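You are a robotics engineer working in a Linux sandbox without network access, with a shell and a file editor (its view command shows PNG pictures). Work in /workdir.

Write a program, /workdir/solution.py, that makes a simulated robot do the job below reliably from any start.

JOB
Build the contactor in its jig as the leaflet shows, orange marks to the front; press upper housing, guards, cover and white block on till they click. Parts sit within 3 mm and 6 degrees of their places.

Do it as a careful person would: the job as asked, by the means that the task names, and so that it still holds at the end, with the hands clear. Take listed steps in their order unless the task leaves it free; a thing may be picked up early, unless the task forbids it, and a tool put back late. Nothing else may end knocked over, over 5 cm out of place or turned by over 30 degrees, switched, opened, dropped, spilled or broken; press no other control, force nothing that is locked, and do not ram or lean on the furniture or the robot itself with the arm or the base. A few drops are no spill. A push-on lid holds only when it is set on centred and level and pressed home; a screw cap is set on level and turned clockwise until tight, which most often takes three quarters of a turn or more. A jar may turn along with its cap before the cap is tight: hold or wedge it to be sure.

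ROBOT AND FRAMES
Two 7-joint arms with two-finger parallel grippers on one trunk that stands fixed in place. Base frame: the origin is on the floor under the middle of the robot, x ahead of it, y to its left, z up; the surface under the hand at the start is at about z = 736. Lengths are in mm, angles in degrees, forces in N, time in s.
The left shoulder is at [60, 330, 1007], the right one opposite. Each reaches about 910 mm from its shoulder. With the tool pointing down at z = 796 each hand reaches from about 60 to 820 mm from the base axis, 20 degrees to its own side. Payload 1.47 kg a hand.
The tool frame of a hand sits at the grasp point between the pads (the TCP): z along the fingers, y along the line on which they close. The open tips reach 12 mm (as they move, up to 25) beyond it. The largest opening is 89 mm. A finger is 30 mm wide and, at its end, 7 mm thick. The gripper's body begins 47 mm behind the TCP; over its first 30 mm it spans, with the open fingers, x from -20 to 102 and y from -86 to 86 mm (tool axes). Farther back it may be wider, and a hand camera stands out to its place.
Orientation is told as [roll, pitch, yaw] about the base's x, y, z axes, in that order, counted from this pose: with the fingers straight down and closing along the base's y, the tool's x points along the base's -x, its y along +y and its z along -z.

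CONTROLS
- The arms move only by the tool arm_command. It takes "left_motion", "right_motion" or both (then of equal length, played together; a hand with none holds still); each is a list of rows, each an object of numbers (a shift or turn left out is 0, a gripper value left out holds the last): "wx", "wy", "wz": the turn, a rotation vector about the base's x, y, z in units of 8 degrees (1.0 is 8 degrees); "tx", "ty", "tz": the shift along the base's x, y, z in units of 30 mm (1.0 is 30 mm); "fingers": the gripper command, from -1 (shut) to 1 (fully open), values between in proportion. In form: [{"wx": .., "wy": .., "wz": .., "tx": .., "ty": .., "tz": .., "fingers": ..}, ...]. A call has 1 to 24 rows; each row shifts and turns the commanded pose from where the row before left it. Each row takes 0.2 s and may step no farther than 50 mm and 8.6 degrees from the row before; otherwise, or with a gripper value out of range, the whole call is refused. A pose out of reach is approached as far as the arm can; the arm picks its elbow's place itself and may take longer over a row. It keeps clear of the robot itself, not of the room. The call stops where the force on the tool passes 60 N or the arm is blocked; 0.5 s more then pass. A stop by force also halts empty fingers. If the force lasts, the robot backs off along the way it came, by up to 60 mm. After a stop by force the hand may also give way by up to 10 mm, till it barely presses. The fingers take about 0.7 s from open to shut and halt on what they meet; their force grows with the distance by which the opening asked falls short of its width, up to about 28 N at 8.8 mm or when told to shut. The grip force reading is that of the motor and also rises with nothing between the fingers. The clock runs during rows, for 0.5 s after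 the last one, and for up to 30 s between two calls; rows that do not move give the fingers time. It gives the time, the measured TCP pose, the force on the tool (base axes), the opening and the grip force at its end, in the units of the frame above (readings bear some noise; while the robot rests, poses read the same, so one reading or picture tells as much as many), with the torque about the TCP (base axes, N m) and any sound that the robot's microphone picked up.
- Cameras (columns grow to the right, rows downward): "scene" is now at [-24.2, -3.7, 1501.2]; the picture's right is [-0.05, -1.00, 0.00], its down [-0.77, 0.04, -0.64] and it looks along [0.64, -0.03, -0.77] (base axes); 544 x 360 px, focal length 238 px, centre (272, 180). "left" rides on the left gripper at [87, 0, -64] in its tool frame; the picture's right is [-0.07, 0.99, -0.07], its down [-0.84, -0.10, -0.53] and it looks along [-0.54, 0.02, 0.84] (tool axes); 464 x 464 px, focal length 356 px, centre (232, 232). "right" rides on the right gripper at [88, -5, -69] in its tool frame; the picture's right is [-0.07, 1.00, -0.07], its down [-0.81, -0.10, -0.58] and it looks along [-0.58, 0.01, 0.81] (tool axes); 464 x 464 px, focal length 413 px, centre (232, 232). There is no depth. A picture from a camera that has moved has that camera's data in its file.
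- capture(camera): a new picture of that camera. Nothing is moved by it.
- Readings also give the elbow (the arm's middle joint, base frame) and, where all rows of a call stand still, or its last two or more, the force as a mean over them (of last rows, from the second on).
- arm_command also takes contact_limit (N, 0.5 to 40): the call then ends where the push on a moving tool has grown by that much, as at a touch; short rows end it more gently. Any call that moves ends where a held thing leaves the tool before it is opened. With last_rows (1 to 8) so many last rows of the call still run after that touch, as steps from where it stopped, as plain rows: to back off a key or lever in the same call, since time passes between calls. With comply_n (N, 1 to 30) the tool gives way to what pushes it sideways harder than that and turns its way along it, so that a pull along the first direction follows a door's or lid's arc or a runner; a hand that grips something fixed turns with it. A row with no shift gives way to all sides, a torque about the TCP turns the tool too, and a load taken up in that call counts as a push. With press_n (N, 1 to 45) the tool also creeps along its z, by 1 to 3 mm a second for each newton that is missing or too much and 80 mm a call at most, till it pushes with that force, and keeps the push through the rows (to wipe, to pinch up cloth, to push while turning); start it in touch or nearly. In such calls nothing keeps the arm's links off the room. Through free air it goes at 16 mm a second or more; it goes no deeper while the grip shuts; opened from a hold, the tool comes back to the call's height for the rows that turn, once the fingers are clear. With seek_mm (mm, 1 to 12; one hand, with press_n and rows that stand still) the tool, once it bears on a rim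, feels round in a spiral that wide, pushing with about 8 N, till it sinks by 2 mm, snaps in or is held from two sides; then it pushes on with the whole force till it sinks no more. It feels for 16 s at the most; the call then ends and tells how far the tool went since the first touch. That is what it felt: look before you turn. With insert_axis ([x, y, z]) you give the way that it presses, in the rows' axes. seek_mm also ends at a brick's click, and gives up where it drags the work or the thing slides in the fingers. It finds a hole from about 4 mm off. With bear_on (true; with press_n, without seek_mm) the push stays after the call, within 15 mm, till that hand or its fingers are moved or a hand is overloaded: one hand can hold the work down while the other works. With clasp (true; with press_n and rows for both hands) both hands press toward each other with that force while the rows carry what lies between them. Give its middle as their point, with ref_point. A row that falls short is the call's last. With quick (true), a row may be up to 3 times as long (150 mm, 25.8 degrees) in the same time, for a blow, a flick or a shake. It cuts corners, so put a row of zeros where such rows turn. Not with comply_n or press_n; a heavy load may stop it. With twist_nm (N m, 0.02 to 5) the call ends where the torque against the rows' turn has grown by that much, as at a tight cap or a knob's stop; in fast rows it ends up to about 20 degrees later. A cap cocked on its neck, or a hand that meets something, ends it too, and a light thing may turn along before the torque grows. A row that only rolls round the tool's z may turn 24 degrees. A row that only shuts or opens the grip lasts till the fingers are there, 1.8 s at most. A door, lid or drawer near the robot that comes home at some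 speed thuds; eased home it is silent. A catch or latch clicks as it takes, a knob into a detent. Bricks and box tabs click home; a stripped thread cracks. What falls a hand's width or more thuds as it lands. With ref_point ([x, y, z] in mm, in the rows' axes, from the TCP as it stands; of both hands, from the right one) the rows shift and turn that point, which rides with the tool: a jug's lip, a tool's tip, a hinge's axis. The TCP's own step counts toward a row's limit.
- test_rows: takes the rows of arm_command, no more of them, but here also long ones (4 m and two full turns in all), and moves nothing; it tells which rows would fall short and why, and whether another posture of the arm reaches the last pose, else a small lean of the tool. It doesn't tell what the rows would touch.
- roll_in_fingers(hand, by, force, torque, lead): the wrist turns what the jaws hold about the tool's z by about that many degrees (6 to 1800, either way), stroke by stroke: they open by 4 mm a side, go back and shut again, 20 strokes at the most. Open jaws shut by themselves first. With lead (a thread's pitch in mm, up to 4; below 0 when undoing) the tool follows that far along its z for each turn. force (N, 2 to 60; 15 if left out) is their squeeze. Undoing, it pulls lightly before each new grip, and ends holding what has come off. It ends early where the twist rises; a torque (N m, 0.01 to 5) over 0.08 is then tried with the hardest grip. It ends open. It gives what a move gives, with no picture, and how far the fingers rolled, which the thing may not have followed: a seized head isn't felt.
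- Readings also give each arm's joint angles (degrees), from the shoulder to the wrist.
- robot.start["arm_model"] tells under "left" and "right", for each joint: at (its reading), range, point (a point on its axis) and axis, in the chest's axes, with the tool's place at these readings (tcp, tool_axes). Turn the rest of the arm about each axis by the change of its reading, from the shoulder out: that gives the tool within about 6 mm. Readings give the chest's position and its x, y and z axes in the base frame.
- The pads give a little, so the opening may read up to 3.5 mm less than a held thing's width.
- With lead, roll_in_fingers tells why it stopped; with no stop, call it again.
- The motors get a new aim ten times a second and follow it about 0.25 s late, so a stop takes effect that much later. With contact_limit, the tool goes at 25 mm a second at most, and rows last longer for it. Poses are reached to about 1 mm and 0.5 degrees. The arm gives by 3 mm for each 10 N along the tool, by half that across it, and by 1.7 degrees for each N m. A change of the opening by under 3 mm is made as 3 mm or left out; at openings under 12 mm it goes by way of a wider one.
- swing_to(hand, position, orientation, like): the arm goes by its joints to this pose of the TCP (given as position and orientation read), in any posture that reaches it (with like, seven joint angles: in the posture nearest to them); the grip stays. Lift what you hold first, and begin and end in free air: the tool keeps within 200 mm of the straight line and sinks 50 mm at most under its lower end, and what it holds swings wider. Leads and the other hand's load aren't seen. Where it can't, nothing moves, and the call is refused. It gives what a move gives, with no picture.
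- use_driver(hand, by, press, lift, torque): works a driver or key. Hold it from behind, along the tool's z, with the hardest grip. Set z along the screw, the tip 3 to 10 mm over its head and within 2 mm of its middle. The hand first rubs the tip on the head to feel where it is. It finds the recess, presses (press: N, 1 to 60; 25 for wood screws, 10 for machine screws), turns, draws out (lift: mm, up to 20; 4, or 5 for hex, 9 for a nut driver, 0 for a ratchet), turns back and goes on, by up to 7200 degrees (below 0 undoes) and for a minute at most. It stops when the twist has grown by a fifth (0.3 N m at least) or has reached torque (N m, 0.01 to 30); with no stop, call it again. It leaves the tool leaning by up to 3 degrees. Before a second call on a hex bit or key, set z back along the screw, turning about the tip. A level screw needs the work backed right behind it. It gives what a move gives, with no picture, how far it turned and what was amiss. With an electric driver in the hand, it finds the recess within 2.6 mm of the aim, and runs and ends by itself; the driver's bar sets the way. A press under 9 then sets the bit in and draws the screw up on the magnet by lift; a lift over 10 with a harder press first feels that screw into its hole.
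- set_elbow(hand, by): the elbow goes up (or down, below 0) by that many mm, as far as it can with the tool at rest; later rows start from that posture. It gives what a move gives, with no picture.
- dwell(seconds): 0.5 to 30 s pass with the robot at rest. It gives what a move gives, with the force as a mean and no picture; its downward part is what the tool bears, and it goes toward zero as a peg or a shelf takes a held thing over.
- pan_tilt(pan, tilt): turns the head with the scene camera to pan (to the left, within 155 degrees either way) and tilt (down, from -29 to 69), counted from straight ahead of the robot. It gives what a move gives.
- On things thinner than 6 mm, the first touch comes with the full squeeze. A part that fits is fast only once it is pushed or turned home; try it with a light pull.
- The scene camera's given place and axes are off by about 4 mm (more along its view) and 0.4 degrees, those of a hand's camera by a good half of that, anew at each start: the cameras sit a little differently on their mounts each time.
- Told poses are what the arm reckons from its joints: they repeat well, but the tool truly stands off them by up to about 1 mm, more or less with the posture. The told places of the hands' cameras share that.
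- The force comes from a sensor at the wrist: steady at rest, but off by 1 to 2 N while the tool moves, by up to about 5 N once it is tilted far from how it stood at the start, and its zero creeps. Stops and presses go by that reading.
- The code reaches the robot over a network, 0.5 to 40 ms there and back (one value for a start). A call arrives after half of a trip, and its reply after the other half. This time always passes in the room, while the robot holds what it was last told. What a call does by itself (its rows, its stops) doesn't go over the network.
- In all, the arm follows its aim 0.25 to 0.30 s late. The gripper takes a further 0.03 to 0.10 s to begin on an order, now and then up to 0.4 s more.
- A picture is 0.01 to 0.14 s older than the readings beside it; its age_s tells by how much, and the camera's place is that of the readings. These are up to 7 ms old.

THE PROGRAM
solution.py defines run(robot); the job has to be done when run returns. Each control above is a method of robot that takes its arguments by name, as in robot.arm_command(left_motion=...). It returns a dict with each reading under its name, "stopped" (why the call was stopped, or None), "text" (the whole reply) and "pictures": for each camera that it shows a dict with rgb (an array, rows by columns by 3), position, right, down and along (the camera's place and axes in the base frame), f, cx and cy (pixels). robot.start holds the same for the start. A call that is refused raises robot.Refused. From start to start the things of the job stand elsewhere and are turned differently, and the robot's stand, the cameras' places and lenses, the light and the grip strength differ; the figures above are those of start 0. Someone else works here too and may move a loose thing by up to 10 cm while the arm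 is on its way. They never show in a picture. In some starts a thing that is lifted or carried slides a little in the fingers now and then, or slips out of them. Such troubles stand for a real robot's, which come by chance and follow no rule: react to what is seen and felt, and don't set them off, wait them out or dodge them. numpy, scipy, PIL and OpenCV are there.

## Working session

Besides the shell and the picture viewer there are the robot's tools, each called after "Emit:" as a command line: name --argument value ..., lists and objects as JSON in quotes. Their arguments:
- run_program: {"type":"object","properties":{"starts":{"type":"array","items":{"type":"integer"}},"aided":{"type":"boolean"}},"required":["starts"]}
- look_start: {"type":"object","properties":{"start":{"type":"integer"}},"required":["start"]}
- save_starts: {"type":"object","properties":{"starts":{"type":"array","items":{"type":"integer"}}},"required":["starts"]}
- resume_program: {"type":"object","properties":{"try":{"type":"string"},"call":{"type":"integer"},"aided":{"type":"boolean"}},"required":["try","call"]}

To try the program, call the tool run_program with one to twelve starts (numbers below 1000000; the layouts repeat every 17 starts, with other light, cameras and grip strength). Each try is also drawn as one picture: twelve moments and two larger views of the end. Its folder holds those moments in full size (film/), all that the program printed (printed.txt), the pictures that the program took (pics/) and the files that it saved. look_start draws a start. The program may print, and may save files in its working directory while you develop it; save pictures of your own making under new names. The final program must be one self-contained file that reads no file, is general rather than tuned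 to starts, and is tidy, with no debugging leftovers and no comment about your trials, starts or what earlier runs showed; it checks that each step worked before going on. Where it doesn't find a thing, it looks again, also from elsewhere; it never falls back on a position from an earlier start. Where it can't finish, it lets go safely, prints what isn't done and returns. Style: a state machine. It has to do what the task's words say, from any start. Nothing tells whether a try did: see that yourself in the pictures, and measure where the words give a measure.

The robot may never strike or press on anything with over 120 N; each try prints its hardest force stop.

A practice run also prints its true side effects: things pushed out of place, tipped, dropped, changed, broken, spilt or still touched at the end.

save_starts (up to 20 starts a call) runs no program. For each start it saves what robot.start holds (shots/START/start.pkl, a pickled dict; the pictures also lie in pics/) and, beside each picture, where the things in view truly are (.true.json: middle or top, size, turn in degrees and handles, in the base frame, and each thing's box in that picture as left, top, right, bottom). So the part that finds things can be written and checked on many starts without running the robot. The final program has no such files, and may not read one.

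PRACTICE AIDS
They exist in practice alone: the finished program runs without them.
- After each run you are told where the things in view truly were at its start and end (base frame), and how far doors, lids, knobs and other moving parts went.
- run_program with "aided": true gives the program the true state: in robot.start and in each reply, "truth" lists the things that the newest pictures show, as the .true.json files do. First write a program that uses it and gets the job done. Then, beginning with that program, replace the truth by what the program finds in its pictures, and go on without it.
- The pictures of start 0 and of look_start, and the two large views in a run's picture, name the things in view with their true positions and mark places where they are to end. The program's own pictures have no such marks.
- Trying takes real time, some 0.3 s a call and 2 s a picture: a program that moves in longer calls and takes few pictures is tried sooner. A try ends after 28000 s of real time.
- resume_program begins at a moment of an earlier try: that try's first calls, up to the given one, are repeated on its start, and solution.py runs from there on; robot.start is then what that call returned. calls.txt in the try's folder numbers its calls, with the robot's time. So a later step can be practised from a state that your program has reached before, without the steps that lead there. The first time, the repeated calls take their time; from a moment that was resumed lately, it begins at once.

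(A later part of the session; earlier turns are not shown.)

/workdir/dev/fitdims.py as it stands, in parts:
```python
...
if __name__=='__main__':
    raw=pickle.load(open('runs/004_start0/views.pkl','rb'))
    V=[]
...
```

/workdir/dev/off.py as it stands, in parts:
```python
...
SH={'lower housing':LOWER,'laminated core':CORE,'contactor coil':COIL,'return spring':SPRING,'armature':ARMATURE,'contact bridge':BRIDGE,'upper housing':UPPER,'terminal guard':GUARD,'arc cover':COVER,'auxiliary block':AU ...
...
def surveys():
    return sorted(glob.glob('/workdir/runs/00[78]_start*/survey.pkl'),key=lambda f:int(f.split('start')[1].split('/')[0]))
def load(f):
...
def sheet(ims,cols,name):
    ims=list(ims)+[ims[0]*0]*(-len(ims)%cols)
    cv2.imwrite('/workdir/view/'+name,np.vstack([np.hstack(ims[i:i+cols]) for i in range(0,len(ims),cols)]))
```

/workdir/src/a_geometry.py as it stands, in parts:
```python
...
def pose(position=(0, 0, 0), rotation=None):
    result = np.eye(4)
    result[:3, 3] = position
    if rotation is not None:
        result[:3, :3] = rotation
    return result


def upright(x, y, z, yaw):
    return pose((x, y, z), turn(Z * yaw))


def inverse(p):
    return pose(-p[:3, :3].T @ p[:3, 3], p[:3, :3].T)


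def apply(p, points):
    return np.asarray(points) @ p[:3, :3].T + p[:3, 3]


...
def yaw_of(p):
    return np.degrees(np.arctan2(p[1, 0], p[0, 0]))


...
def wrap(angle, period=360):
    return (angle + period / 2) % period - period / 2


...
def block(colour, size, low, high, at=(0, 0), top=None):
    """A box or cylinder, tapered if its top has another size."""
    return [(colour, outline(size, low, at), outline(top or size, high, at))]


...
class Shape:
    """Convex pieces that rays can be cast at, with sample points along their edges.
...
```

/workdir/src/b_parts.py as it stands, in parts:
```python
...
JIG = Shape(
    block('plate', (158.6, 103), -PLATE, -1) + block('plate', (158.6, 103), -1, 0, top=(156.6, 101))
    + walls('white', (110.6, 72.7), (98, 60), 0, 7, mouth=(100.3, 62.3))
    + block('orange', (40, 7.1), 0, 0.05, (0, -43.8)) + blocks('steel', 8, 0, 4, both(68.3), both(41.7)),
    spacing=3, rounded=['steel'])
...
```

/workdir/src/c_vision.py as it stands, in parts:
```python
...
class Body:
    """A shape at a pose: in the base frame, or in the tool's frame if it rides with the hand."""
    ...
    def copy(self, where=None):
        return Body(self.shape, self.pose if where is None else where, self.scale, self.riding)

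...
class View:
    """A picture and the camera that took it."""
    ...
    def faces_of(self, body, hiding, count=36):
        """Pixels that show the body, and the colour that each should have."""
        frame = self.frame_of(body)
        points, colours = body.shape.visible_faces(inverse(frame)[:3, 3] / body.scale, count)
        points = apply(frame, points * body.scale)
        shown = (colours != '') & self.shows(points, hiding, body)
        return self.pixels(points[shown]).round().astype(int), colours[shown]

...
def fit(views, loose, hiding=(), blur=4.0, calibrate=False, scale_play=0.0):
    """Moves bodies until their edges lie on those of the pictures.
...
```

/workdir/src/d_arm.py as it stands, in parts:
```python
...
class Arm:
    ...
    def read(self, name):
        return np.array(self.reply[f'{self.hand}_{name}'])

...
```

```bash
cd /workdir && cat > dev/t3.py <<'EOF'
exec(open('/workdir/dev/off.py').read())
cal=pickle.load(open('/workdir/dev/cal.pkl','rb'))
stats={}; fits={}; errs={}
def lg(rgb):
    l=np.log(rgb+4.); return np.stack([l[...,0]-l[...,1],l[...,2]-l[...,1],l.mean(-1)],-1)
for f in surveys():
    r=load(f)
    for h in('left','right'):
        p,s,L=cal[r['n'],h]; r['arms'][h].lens=L; jig=Body(JIG,p,s)
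        W=[]
        for v in r['V']['jig',h]:
            px,c=v.faces_of(jig,[]); W.append(np.median(lg(v.smooth[px[:,1],px[:,0]][c=='plate']),0))
        W=np.array(W); w=W[W[:,2].argmin()]*(1,1,0)
        vs=r['V']['tray',h]
        T=[t for t in r['T'] if t['name'] in SH and (t['centre'][1]-p[1,3])*(1 if h=='left' else -1)>0]
        B=[Body(SH[t['name']],upright(*t['centre'][:2],p[2,3]-6*r['scale'],t['yaw']),r['scale']) for t in T]
        for t,b in zip(T,B):
            p0=b.pose
            sc=fit(vs,[(b,b.pose,(3,3,1,0,0,3))],B,blur=2)[0]
            errs.setdefault(t['name'],[]).append([*(b.pose[:3,3]-p0[:3,3]),wrap(yaw_of(b.pose)-t['yaw']),sc])
        fits[r['n'],h]=[(t['name'],b.pose) for t,b in zip(T,B)]
        for v in vs:
            im=lg(v.smooth); ref=np.log(v.smooth.mean()+4)
            for t,b in zip(T,B):
                px,c=v.faces_of(b,B,50); x=im[px[:,1],px[:,0]]-w-(0,0,ref)
                for k in set(c): stats.setdefault((t['name'],str(k)),[]).append(x[c==k])
        print(r['n'],h[0],w[:2],np.exp(W[:,2]).round(),[int(v.smooth.mean()) for v in vs],np.array([np.median(lg(v.smooth).reshape(-1,3),0) for v in r['V']['jig',h]]).mean(0)[:2]-w[:2])
for k,e in errs.items(): print(k,np.mean(e,0),np.std(e,0),np.min(e,0)[-1:])
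for k,x in sorted(stats.items()):
    a=np.vstack(x); m=np.array([np.median(y,0) for y in x if len(y)>3])
    print(k,len(a)//len(x),np.median(a,0),(np.percentile(a,84,0)-np.percentile(a,16,0))/2,m.min(0),m.max(0))
pickle.dump((stats,fits),open('/workdir/dev/stats.pkl','wb'))
EOF
time python dev/t3.py
```

```text
3 l [0.03 0.01] [254. 214. 182. 211. 220.] [92, 83, 79] [-0.21 -0.06]
3 r [ 0.   -0.05] [257. 218. 237. 254. 172.] [98, 102, 111] [-0.25 -0.08]
7 l [ 0.05 -0.04] [213. 169. 183. 209. 193.] [83, 75, 88] [-0.24 -0.1 ]
7 r [ 0.1 -0. ] [244. 191. 240. 224. 180.] [100, 95, 101] [-0.19 -0.08]
9 l [0.03 0.06] [238. 191. 194. 234. 207.] [82, 76, 78] [-0.19  0.02]
9 r [0.03 0.06] [192. 163. 194. 194. 165.] [88, 76, 97] [-0.17  0.03]
11 l [-0.   -0.07] [258. 211. 198. 236. 230.] [114, 95, 104] [-0.2  -0.05]
11 r [-0.04 -0.11] [212. 183. 172. 190. 175.] [99, 109, 107] [-0.2  -0.03]
17 l [-0.03 -0.05] [246. 212. 202. 210. 233.] [109, 85, 96] [-0.32 -0.09]
17 r [ 0.06 -0.08] [247. 202. 237. 206. 183.] [95, 93, 106] [-0.3  -0.11]
18 l [0.06 0.01] [258. 233. 213. 218. 237.] [127, 104, 113] [-0.16  0.04]
18 r [ 0.   -0.09] [243. 227. 218. 222. 204.] [102, 113, 121] [-0.16  0.05]
19 l [0.04 0.  ] [224. 219. 217. 219. 245.] [80, 78, 84] [-0.27 -0.06]
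19 r [0.01 0.04] [245. 212. 193. 221. 173.] [97, 91, 92] [-0.23 -0.03]
21 l [ 0.04 -0.04] [186. 148. 151. 177. 144.] [81, 61, 73] [-0.17 -0.  ]
21 r [ 0.1  -0.02] [179. 151. 170. 201. 145.] [76, 70, 73] [-0.14 -0.01]
22 l [0.01 0.02] [251. 187. 186. 218. 200.] [80, 72, 84] [-0.19  0.05]
22 r [ 0.04 -0.08] [253. 207. 251. 254. 187.] [84, 90, 102] [-0.18  0.04]
23 l [0.09 0.01] [229. 193. 176. 217. 224.] [83, 73, 85] [-0.2  -0.04]
23 r [-0.   -0.04] [237. 185. 233. 199. 181.] [86, 92, 90] [-0.25 -0.06]
25 l [ 0.05 -0.08] [222. 213. 191. 199. 204.] [109, 93, 87] [-0.24 -0.08]
25 r [ 0.02 -0.03] [258. 256. 258. 257. 231.] [127, 144, 142] [-0.25 -0.08]
27 l [-0.07 -0.04] [233. 197. 174. 229. 199.] [95, 89, 111] [-0.23  0.03]
27 r [ 0.02 -0.03] [199. 178. 184. 201. 167.] [87, 76, 82] [-0.3   0.06]
29 l [-0.06 -0.09] [195. 154. 140. 165. 164.] [87, 66, 76] [-0.21  0.01]
29 r [-0.06 -0.06] [210. 153. 143. 178. 141.] [79, 90, 93] [-0.22  0.  ]
32 l [-0.05 -0.04] [253. 218. 215. 232. 233.] [102, 86, 97] [-0.27  0.05]
32 r [-0.08 -0.01] [228. 209. 209. 211. 179.] [111, 112, 119] [-0.31  0.07]
33 l [0.03 0.04] [231. 171. 184. 214. 188.] [65, 58, 67] [-0.22  0.02]
33 r [ 0.04 -0.16] [185. 166. 189. 210. 146.] [73, 81, 77] [-0.23  0.03]
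contact bridge [ 0.08 -0.04 -0.33  0.25  0.73] [0.74 0.78 0.47 0.73 0.07] [0.56]
upper housing [ 0.08 -0.03 -0.37  0.04  0.82] [0.67 0.57 0.45 0.26 0.04] [0.7]
terminal guard [ 0.1   0.08 -0.45 -0.02  0.82] [0.53 0.66 0.56 0.33 0.06] [0.66]
arc cover [ 0.05  0.09 -0.58  0.01  0.79] [0.73 0.53 0.51 0.31 0.06] [0.68]
auxiliary block [ 0.22 -0.02 -0.14 -0.01  0.8 ] [0.65 0.62 0.49 0.3  0.04] [0.71]
lower housing [-0.01  0.37 -0.19  0.2   0.74] [0.65 0.89 0.48 0.27 0.06] [0.62]
laminated core [-0.16  0.3  -0.15 -0.    0.76] [0.57 0.89 0.4  0.28 0.06] [0.68]
contactor coil [-0.03  0.23 -0.13 -0.    0.79] [0.58 0.73 0.44 0.33 0.04] [0.72]
return spring [-0.03  0.07 -0.41 -0.05  0.78] [0.57 0.71 0.32 0.22 0.06] [0.66]
armature [ 0.1   0.21 -0.25  0.05  0.74] [0.75 0.66 0.41 0.31 0.05] [0.64]
('arc cover', 'black') 790 [-0.02  0.03 -0.4 ] [0.08 0.06 0.4 ] [-0.1   0.01 -0.75] [ 0.01  0.11 -0.04]
('armature', 'red') 333 [ 0.9  -0.07 -0.41] [0.23 0.09 0.32] [ 0.65 -0.23 -0.82] [ 1.13  0.01 -0.08]
('armature', 'steel') 38 [ 0.05  0.02 -0.47] [0.17 0.02 0.18] [-0.02 -0.04 -0.74] [ 0.36  0.04 -0.01]
('auxiliary block', 'green') 57 [-0.46 -0.35  0.13] [0.27 0.15 0.26] [-0.74 -0.6  -0.2 ] [-0.27 -0.24  0.34]
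('auxiliary block', 'silver') 44 [ 0.01 -0.02  0.6 ] [0.01 0.02 0.21] [-0.01 -0.04  0.32] [0.03 0.01 0.83]
('auxiliary block', 'white') 818 [ 0.   -0.03  0.72] [0.03 0.03 0.33] [-0.01 -0.05  0.62] [0.02 0.03 0.95]
('contact bridge', 'copper') 577 [ 0.5  -0.35 -0.21] [0.24 0.3  0.42] [ 0.02 -0.83 -0.64] [ 0.73 -0.11  0.86]
('contact bridge', 'silver') 56 [-0.08  0.11 -0.12] [0.09 0.04 0.19] [-0.15 -0.09 -0.4 ] [0.38 0.15 0.33]
('contactor coil', 'brass') 28 [ 0.11 -0.37  0.46] [0.06 0.19 0.24] [-0.02 -0.67 -0.09] [ 0.18 -0.12  0.8 ]
('contactor coil', 'white') 787 [ 0.03 -0.07  0.6 ] [0.02 0.03 0.41] [-0.02 -0.09  0.51] [0.05 0.01 0.84]
('contactor coil', 'yellow') 179 [ 0.2  -0.64 -0.24] [0.08 0.32 0.22] [ 0.11 -1.18 -0.64] [ 0.28 -0.26 -0.  ]
('laminated core', 'copper') 22 [ 0.34 -0.15 -0.12] [0.15 0.08 0.48] [ 0.01 -0.35 -0.67] [ 0.48 -0.04  0.73]
('laminated core', 'steel') 544 [-0.02  0.03 -0.41] [0.02 0.02 0.36] [-0.05  0.01 -0.62] [0.   0.05 0.32]
('lower housing', 'black') 818 [ 0.    0.02 -0.74] [0.02 0.02 0.49] [-0.02 -0.01 -1.1 ] [ 0.02  0.04 -0.4 ]
('lower housing', 'orange') 10 [ 0.43 -0.21 -0.44] [0.15 0.21 0.18] [ 0.07 -0.55 -0.51] [0.58 0.01 0.21]
('return spring', 'wire') 273 [-0.    0.    0.09] [0.02 0.01 0.25] [-0.03 -0.02 -0.15] [0.01 0.02 0.34]
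('terminal guard', 'black') 18 [-0.14  0.35 -0.08] [0.13 0.16 0.26] [-0.5   0.13 -0.71] [-0.03  0.67  0.4 ]
('terminal guard', 'blue') 344 [-0.42  0.57 -0.16] [0.19 0.13 0.45] [-0.74  0.36 -0.96] [-0.15  0.73  0.42]
('upper housing', 'black') 204 [-0.01  0.01 -0.54] [0.07 0.06 0.72] [-0.05 -0.03 -0.94] [ 0.06  0.05 -0.13]
('upper housing', 'brass') 56 [ 0.14 -0.51  0.26] [0.08 0.25 0.41] [-0.02 -0.97 -0.34] [ 0.24 -0.11  0.99]
('upper housing', 'grey') 637 [-0.01 -0.    0.29] [0.04 0.03 0.34] [-0.07 -0.02 -0.21] [0.01 0.04 0.57]
('upper housing', 'label') 42 [-0.02 -0.02  0.13] [0.03 0.02 0.23] [-0.05 -0.05 -0.2 ] [ 0.01 -0.    0.38]
('upper housing', 'orange') 11 [ 0.37 -0.12 -0.52] [0.16 0.17 0.25] [ 0.13 -0.34 -1.17] [ 0.54  0.03 -0.27]
real	0m18.515s
user	0m18.109s
sys	0m0.140s
```

View /workdir/view/p_return_spring.png

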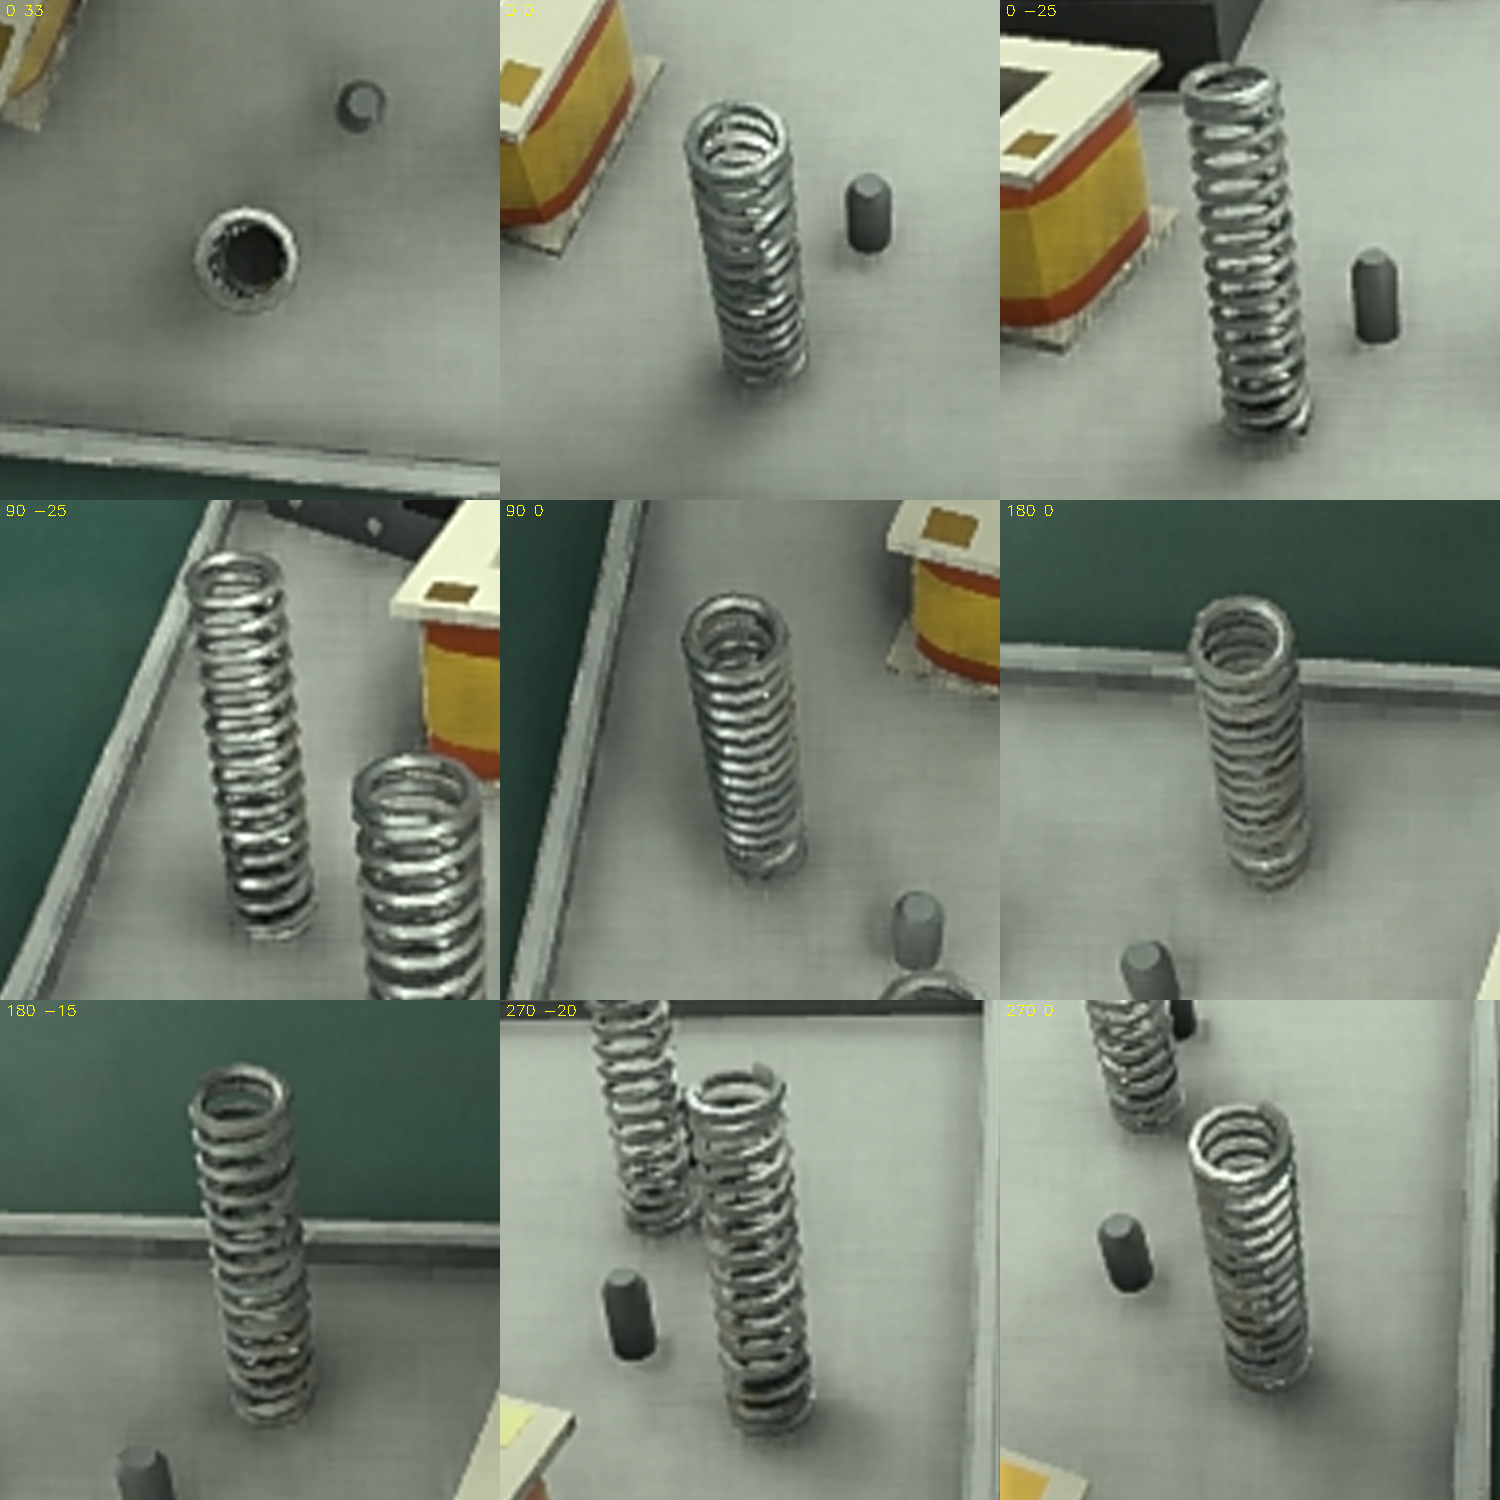

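```bash
cd /workdir && cat > dev/t4.py <<'EOF'
exec(open('/workdir/dev/off.py').read())
raw=pickle.load(open('runs/004_start0/views.pkl','rb'))
P=[p['rgb'] for t,y,pi,p in raw if t['name']=='return spring']
L=[P[1],P[5],P[8]]
for f in surveys():
    n=int(f.split('start')[1].split('/')[0])
    if n in(9,21,25):
        r=load(f)
        sp=[t for t in r['T'] if t['name']=='return spring'][0]
        L.append(r['V']['tray','left' if sp['centre'][1]>r['jig'][1] else 'right'][0].rgb)
ims=[]
for rgb in L:
    g=np.log(cv2.GaussianBlur(rgb.astype(np.float32).mean(2),(0,0),.5)+20)
    K=cv2.getStructuringElement(cv2.MORPH_ELLIPSE,(5,5))
    c=cv2.morphologyEx(g,cv2.MORPH_CLOSE,K); o=cv2.morphologyEx(g,cv2.MORPH_OPEN,K)
    a=c-o
    b=cv2.morphologyEx(c,cv2.MORPH_OPEN,K)-cv2.morphologyEx(o,cv2.MORPH_CLOSE,K)
    b=np.maximum(b,0)
    for im in(rgb[...,::-1],*(np.repeat((255*x**2/(x**2+.1**2))[...,None],3,2).astype(np.uint8) for x in(a,b))): ims.append(im[80:390,80:390])
sheet(ims,6,'a.png')
EOF
python dev/t4.py
```

```text
(no output)
```

View /workdir/view/a.png

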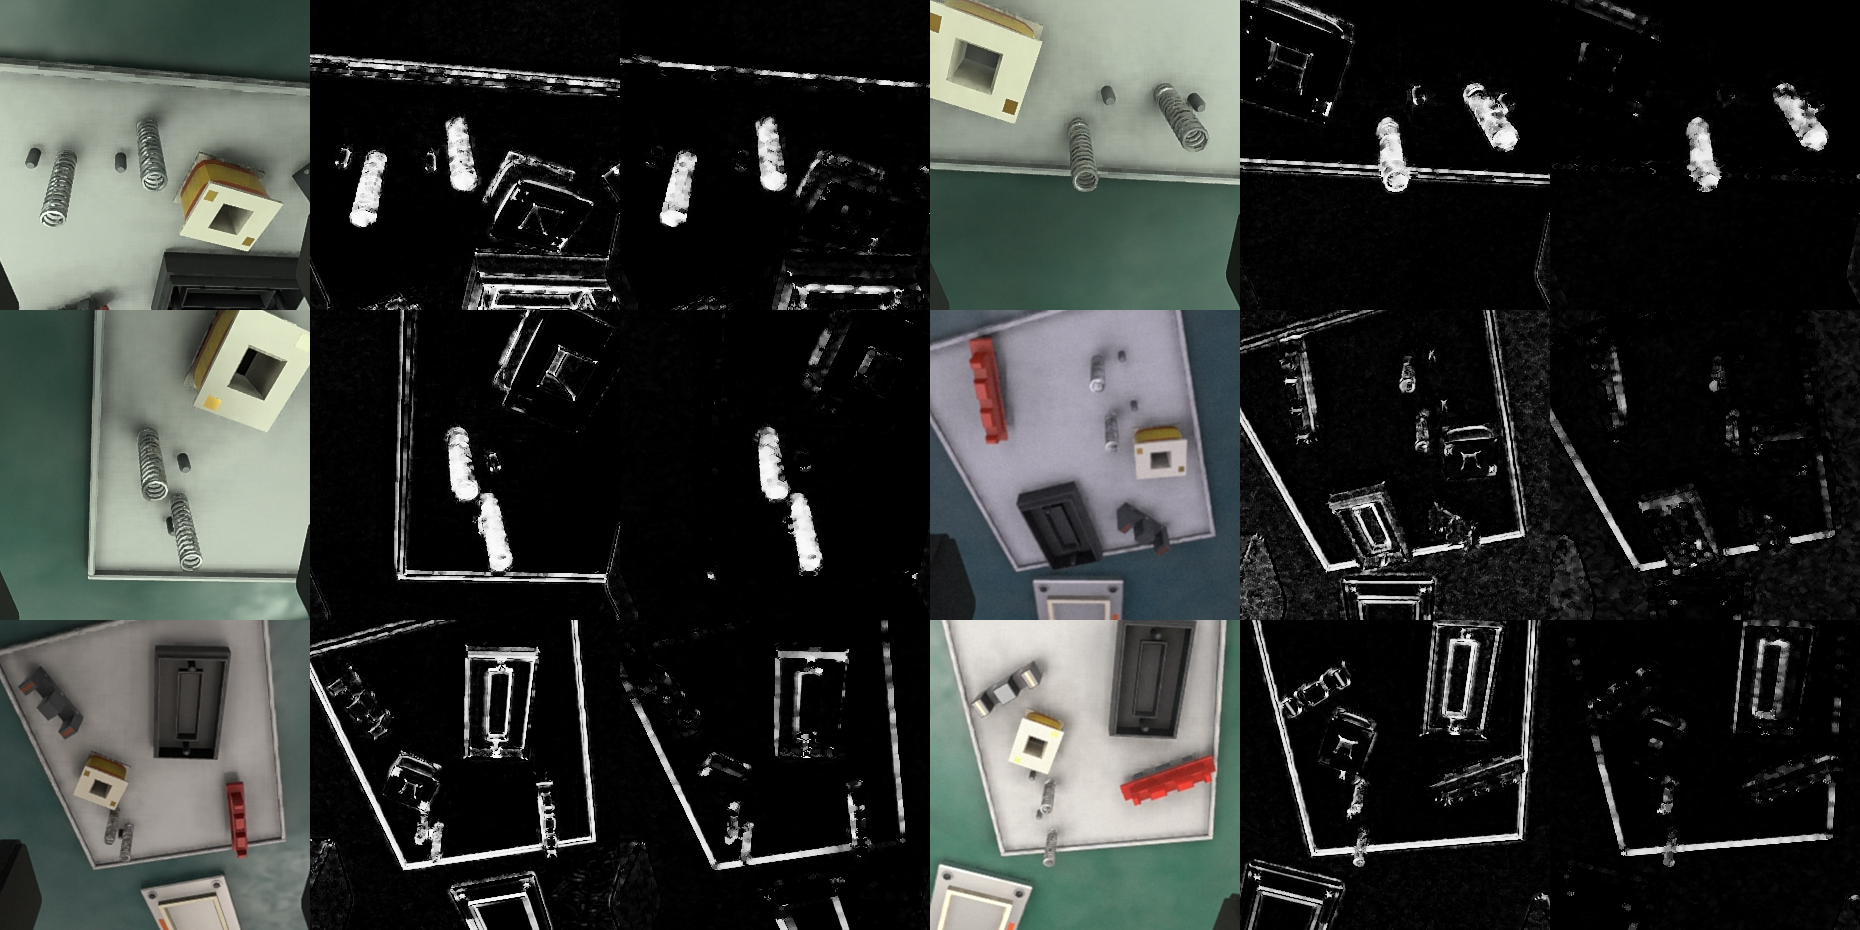

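```bash
cd /workdir && cat > dev/t5.py <<'EOF'
exec(open('/workdir/dev/off.py').read())
for f in surveys():
    r=load(f); s=r['scale']; o=[]
    for t in sorted(r['T'],key=lambda t:t['name']):
        if 'parts tray' in t['name']:
            P=inverse(upright(*t['centre'],t['yaw'])); g={}
            for u in r['T']:
                if u['name'] in SH:
                    c=apply(P,Body(SH[u['name']],upright(*u['centre'],u['yaw']),s).corners)
                    d=(np.array(t['size'][:2])/2-abs(c[:,:2])).min()
                    if d>0: g[u['name'].split()[-1][:3] if 'hous' not in u['name'] else u['name'][:3]]=round(min(d,g.get(u['name'].split()[-1][:3],999)))
            o.append((t['name'][:3],np.array(t['size'])/s,g))
    print(r['n'],*[' '.join(map(str,x)).replace("'",'') for x in o])
print(r['T'][0]); print(set(t['name'] for t in r['T']))
EOF
python dev/t5.py
```

```text
3 mag [259.85 219.79  16.43] {low: 9, cor: 36, coi: 37, spr: 25} top [255.74 210.55  10.27] {bri: 8, upp: 11, gua: 11, cov: 7, blo: 38}
7 mag [259.01 219.49  15.6 ] {low: 12, cor: 19, coi: 38, spr: 57, arm: 37} top [285.02 239.25  11.44] {bri: 17, upp: 33, gua: 35, cov: 14, blo: 64}
9 mag [259.87 220.06  15.72] {low: 6, cor: 11, coi: 13, spr: 40, arm: 1} top [267.21 243.11   9.43] {bri: 8, upp: 8, gua: 16, cov: 28, blo: 75}
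11 mag [259.71 219.84  16.16] {low: 29, cor: 8, coi: 41, spr: 39} top [285.58 239.24   9.7 ] {bri: 5, upp: 10, gua: 11, cov: 18, blo: 72}
17 mag [258.45 218.61  16.34] {low: 39, cor: 8, coi: 40, spr: 21, arm: 3} top [256.41 214.52   9.19] {bri: 11, upp: 6, gua: 5, cov: 15, blo: 46}
18 mag [259.54 219.61  15.97] {low: 19, cor: 15, coi: 43, spr: 30, arm: 11} top [274.52 222.61   8.98] {bri: 12, upp: 9, gua: 19, cov: 26, blo: 61}
19 mag [259.29 220.19  16.46] {low: 4, cor: 4, coi: 34, spr: 28, arm: 19} top [255.18 229.45  10.29] {bri: 6, upp: 17, gua: 10, cov: 7, blo: 71}
21 mag [259.65 219.08  16.23] {low: 26, cor: 20, coi: 26, spr: 44, arm: 11} top [276.89 225.17  10.14] {bri: 11, upp: 21, gua: 20, cov: 9, blo: 39}
22 mag [259.41 219.91  16.01] {low: 26, cor: 11, coi: 48, spr: 20, arm: 18} top [263.68 253.01  10.68] {bri: 15, upp: 19, gua: 13, cov: 5, blo: 38}
23 mag [259.74 219.31  16.17] {low: 3, cor: 15, coi: 40, spr: 47, arm: 8} top [243.57 217.29  10.11] {bri: 13, upp: 17, gua: 15, cov: 12, blo: 48}
25 mag [259.67 219.32  15.52] {low: 25, cor: 13, coi: 32, spr: 16, arm: 5} top [279.33 243.12  11.38] {bri: 12, upp: 17, gua: 7, cov: 5, blo: 66}
27 mag [259.47 219.63  16.34] {low: 28, cor: 19, coi: 24, spr: 14, arm: 5} top [287.05 224.74  10.22] {bri: 7, upp: 13, gua: 22, cov: 20, blo: 63}
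29 mag [259.85 219.79  16.43] {low: 14, cor: 12, coi: 49, spr: 52, arm: 13} top [271.15 211.58  10.27] {bri: 13, upp: 16, gua: 8, cov: 12, blo: 76}
32 mag [259.87 220.06  15.72] {low: 23, cor: 28, coi: 43, spr: 40, arm: 2} top [257.78 214.82   9.43] {bri: 8, upp: 16, gua: 10, cov: 23, blo: 62}
33 mag [259.54 219.61  15.97] {low: 15, cor: 21, coi: 30, spr: 19, arm: 28} top [247.56 215.62   9.98] {bri: 6, upp: 11, gua: 6, cov: 18, blo: 55}
{'name': 'lower housing', 'centre': [562.0, -234.0, 759.0], 'size': [96.0, 58.0, 25.0], 'yaw': 105.0, 'tilt': 0, 'foot_top_z': [746.0, 771.0], 't': 36.8}
{'leaflet', 'armature', 'return spring', 'contactor coil', 'magnet parts tray', 'lower housing', 'arc cover', 'terminal guard', 'laminated core', 'contact bridge', 'top parts tray', 'upper housing', 'auxiliary block'}
```

```bash
cd /workdir && cat > dev/t6.py <<'EOF'
exec(open('/workdir/dev/off.py').read())
cal=pickle.load(open('/workdir/dev/cal.pkl','rb'))
def lg(rgb):
    l=np.log(rgb+4.); return np.stack([l[...,0]-l[...,1],l[...,2]-l[...,1],l.mean(-1)],-1)
def white(v,q):
    p=v.smooth.reshape(-1,3); p=p[p.max(1)<248]; m=p.min(1); return np.median(lg(p[m>np.percentile(m,q)]),0)[:2]
for f in surveys():
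    r=load(f); o=[]
    for h in('left','right'):
        p,s,L=cal[r['n'],h]; r['arms'][h].lens=L; jig=Body(JIG,p,s)
        W=[]
        for v in r['V']['jig',h]:
            px,c=v.faces_of(jig,[]); W.append(np.median(lg(v.smooth[px[:,1],px[:,0]][c=='plate']),0))
        W=np.array(W); w=W[W[:,2].argmin()][:2]
        o.append(white(r['V']['jig',h][0],96)-w)
    v=View(r['scene']); w=np.array([*white(v,96),np.log(v.smooth.mean()+4)]); im=lg(v.smooth)-w
    px,c=v.faces_of(jig,[]); o+=['S',w[:2],np.median(im[px[:,1],px[:,0]],0)]
    for t in sorted(r['T'],key=lambda t:t['name']):
        if 'parts tray' in t['name']:
            px,c=v.faces_of(Body(Shape(block('x',tuple(t['size'][:2]),0,1)),upright(*t['centre'],t['yaw'])),[]); o.append(np.median(im[px[:,1],px[:,0]],0))
    px,c=v.faces_of(jig.copy(pose((-130,0,0))@jig.pose),[]); o+=[np.median(im[px[:,1],px[:,0]],0)]
    print(r['n'],*o)
EOF
python dev/t6.py
```

```text
3 [-0.   -0.01] [ 0.02 -0.04] S [ 0.05 -0.04] [-0.01 -0.02  0.62] [0.   0.01 0.38] [-0.2  0.1 -0.1] [-0.3  -0.09 -0.04]
7 [-0.01  0.02] [0. 0.] S [-0.04 -0.11] [-0.   -0.01  0.58] [-0.01  0.01  0.33] [-0.18  0.11  0.11] [-0.31 -0.14 -0.1 ]
9 [ 0.01 -0.04] [-0.    0.01] S [0.07 0.  ] [-0.01 -0.    0.5 ] [-0.02  0.01  0.29] [-0.23  0.12 -0.02] [-0.21  0.01 -0.21]
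11 [-0.    0.01] [-0.01  0.02] S [-0.08  0.04] [-0.   -0.02  0.56] [-0.01  0.    0.35] [-0.2   0.14  0.06] [-0.27 -0.05  0.03]
17 [-0.01  0.02] [ 0.   -0.02] S [-0.03 -0.05] [-0.01 -0.    0.66] [-0.    0.    0.34] [-0.19  0.14  0.15] [-0.29 -0.09  0.13]
18 [-0.    0.01] [-0.    0.01] S [ 0.01 -0.07] [-0.01  0.01  0.52] [0.   0.01 0.25] [-0.15  0.11  0.12] [-0.21  0.04  0.04]
19 [-0.    0.01] [ 0.   -0.01] S [0.01 0.02] [-0.01 -0.01  0.68] [-0.01  0.01  0.39] [-0.18  0.1   0.09] [-0.28 -0.04 -0.06]
21 [-0.01  0.01] [-0.01  0.01] S [ 0.09 -0.04] [-0.01 -0.01  0.51] [-0.    0.01  0.21] [-0.2   0.12  0.08] [-0.22 -0.02 -0.12]
22 [ 0.01 -0.02] [-0.    0.02] S [ 0.1  -0.13] [-0.   -0.    0.55] [-0.01  0.02  0.28] [-0.18  0.13  0.02] [-0.18  0.04 -0.23]
23 [-0.01  0.01] [-0.01  0.01] S [0.05 0.05] [-0.01 -0.02  0.65] [-0.01  0.01  0.39] [-0.18  0.12  0.05] [-0.26 -0.05 -0.08]
25 [-0.05  0.03] [-0.    0.01] S [ 0.02 -0.08] [-0.02  0.02  0.48] [0.   0.01 0.28] [-0.15  0.1   0.03] [-0.19 -0.05 -0.01]
27 [-0.01  0.01] [-0.01  0.02] S [ 0.09 -0.03] [0.   0.   0.65] [-0.01  0.    0.3 ] [-0.18  0.13  0.18] [-0.23  0.02 -0.02]
29 [-0.    0.01] [-0.    0.01] S [ 0.01 -0.01] [-0.01 -0.    0.49] [-0.01  0.01  0.24] [-0.19  0.15 -0.1 ] [-0.23  0.01 -0.01]
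32 [ 0.03 -0.04] [-0.    0.01] S [ 0.05 -0.01] [-0.   -0.    0.58] [-0.01  0.01  0.41] [-0.18  0.14  0.05] [-0.27  0.06  0.07]
33 [-0.    0.01] [-0.01  0.01] S [0.07 0.02] [-0.   -0.01  0.49] [-0.    0.01  0.2 ] [-0.18  0.11 -0.23] [-0.18  0.01 -0.27]
```

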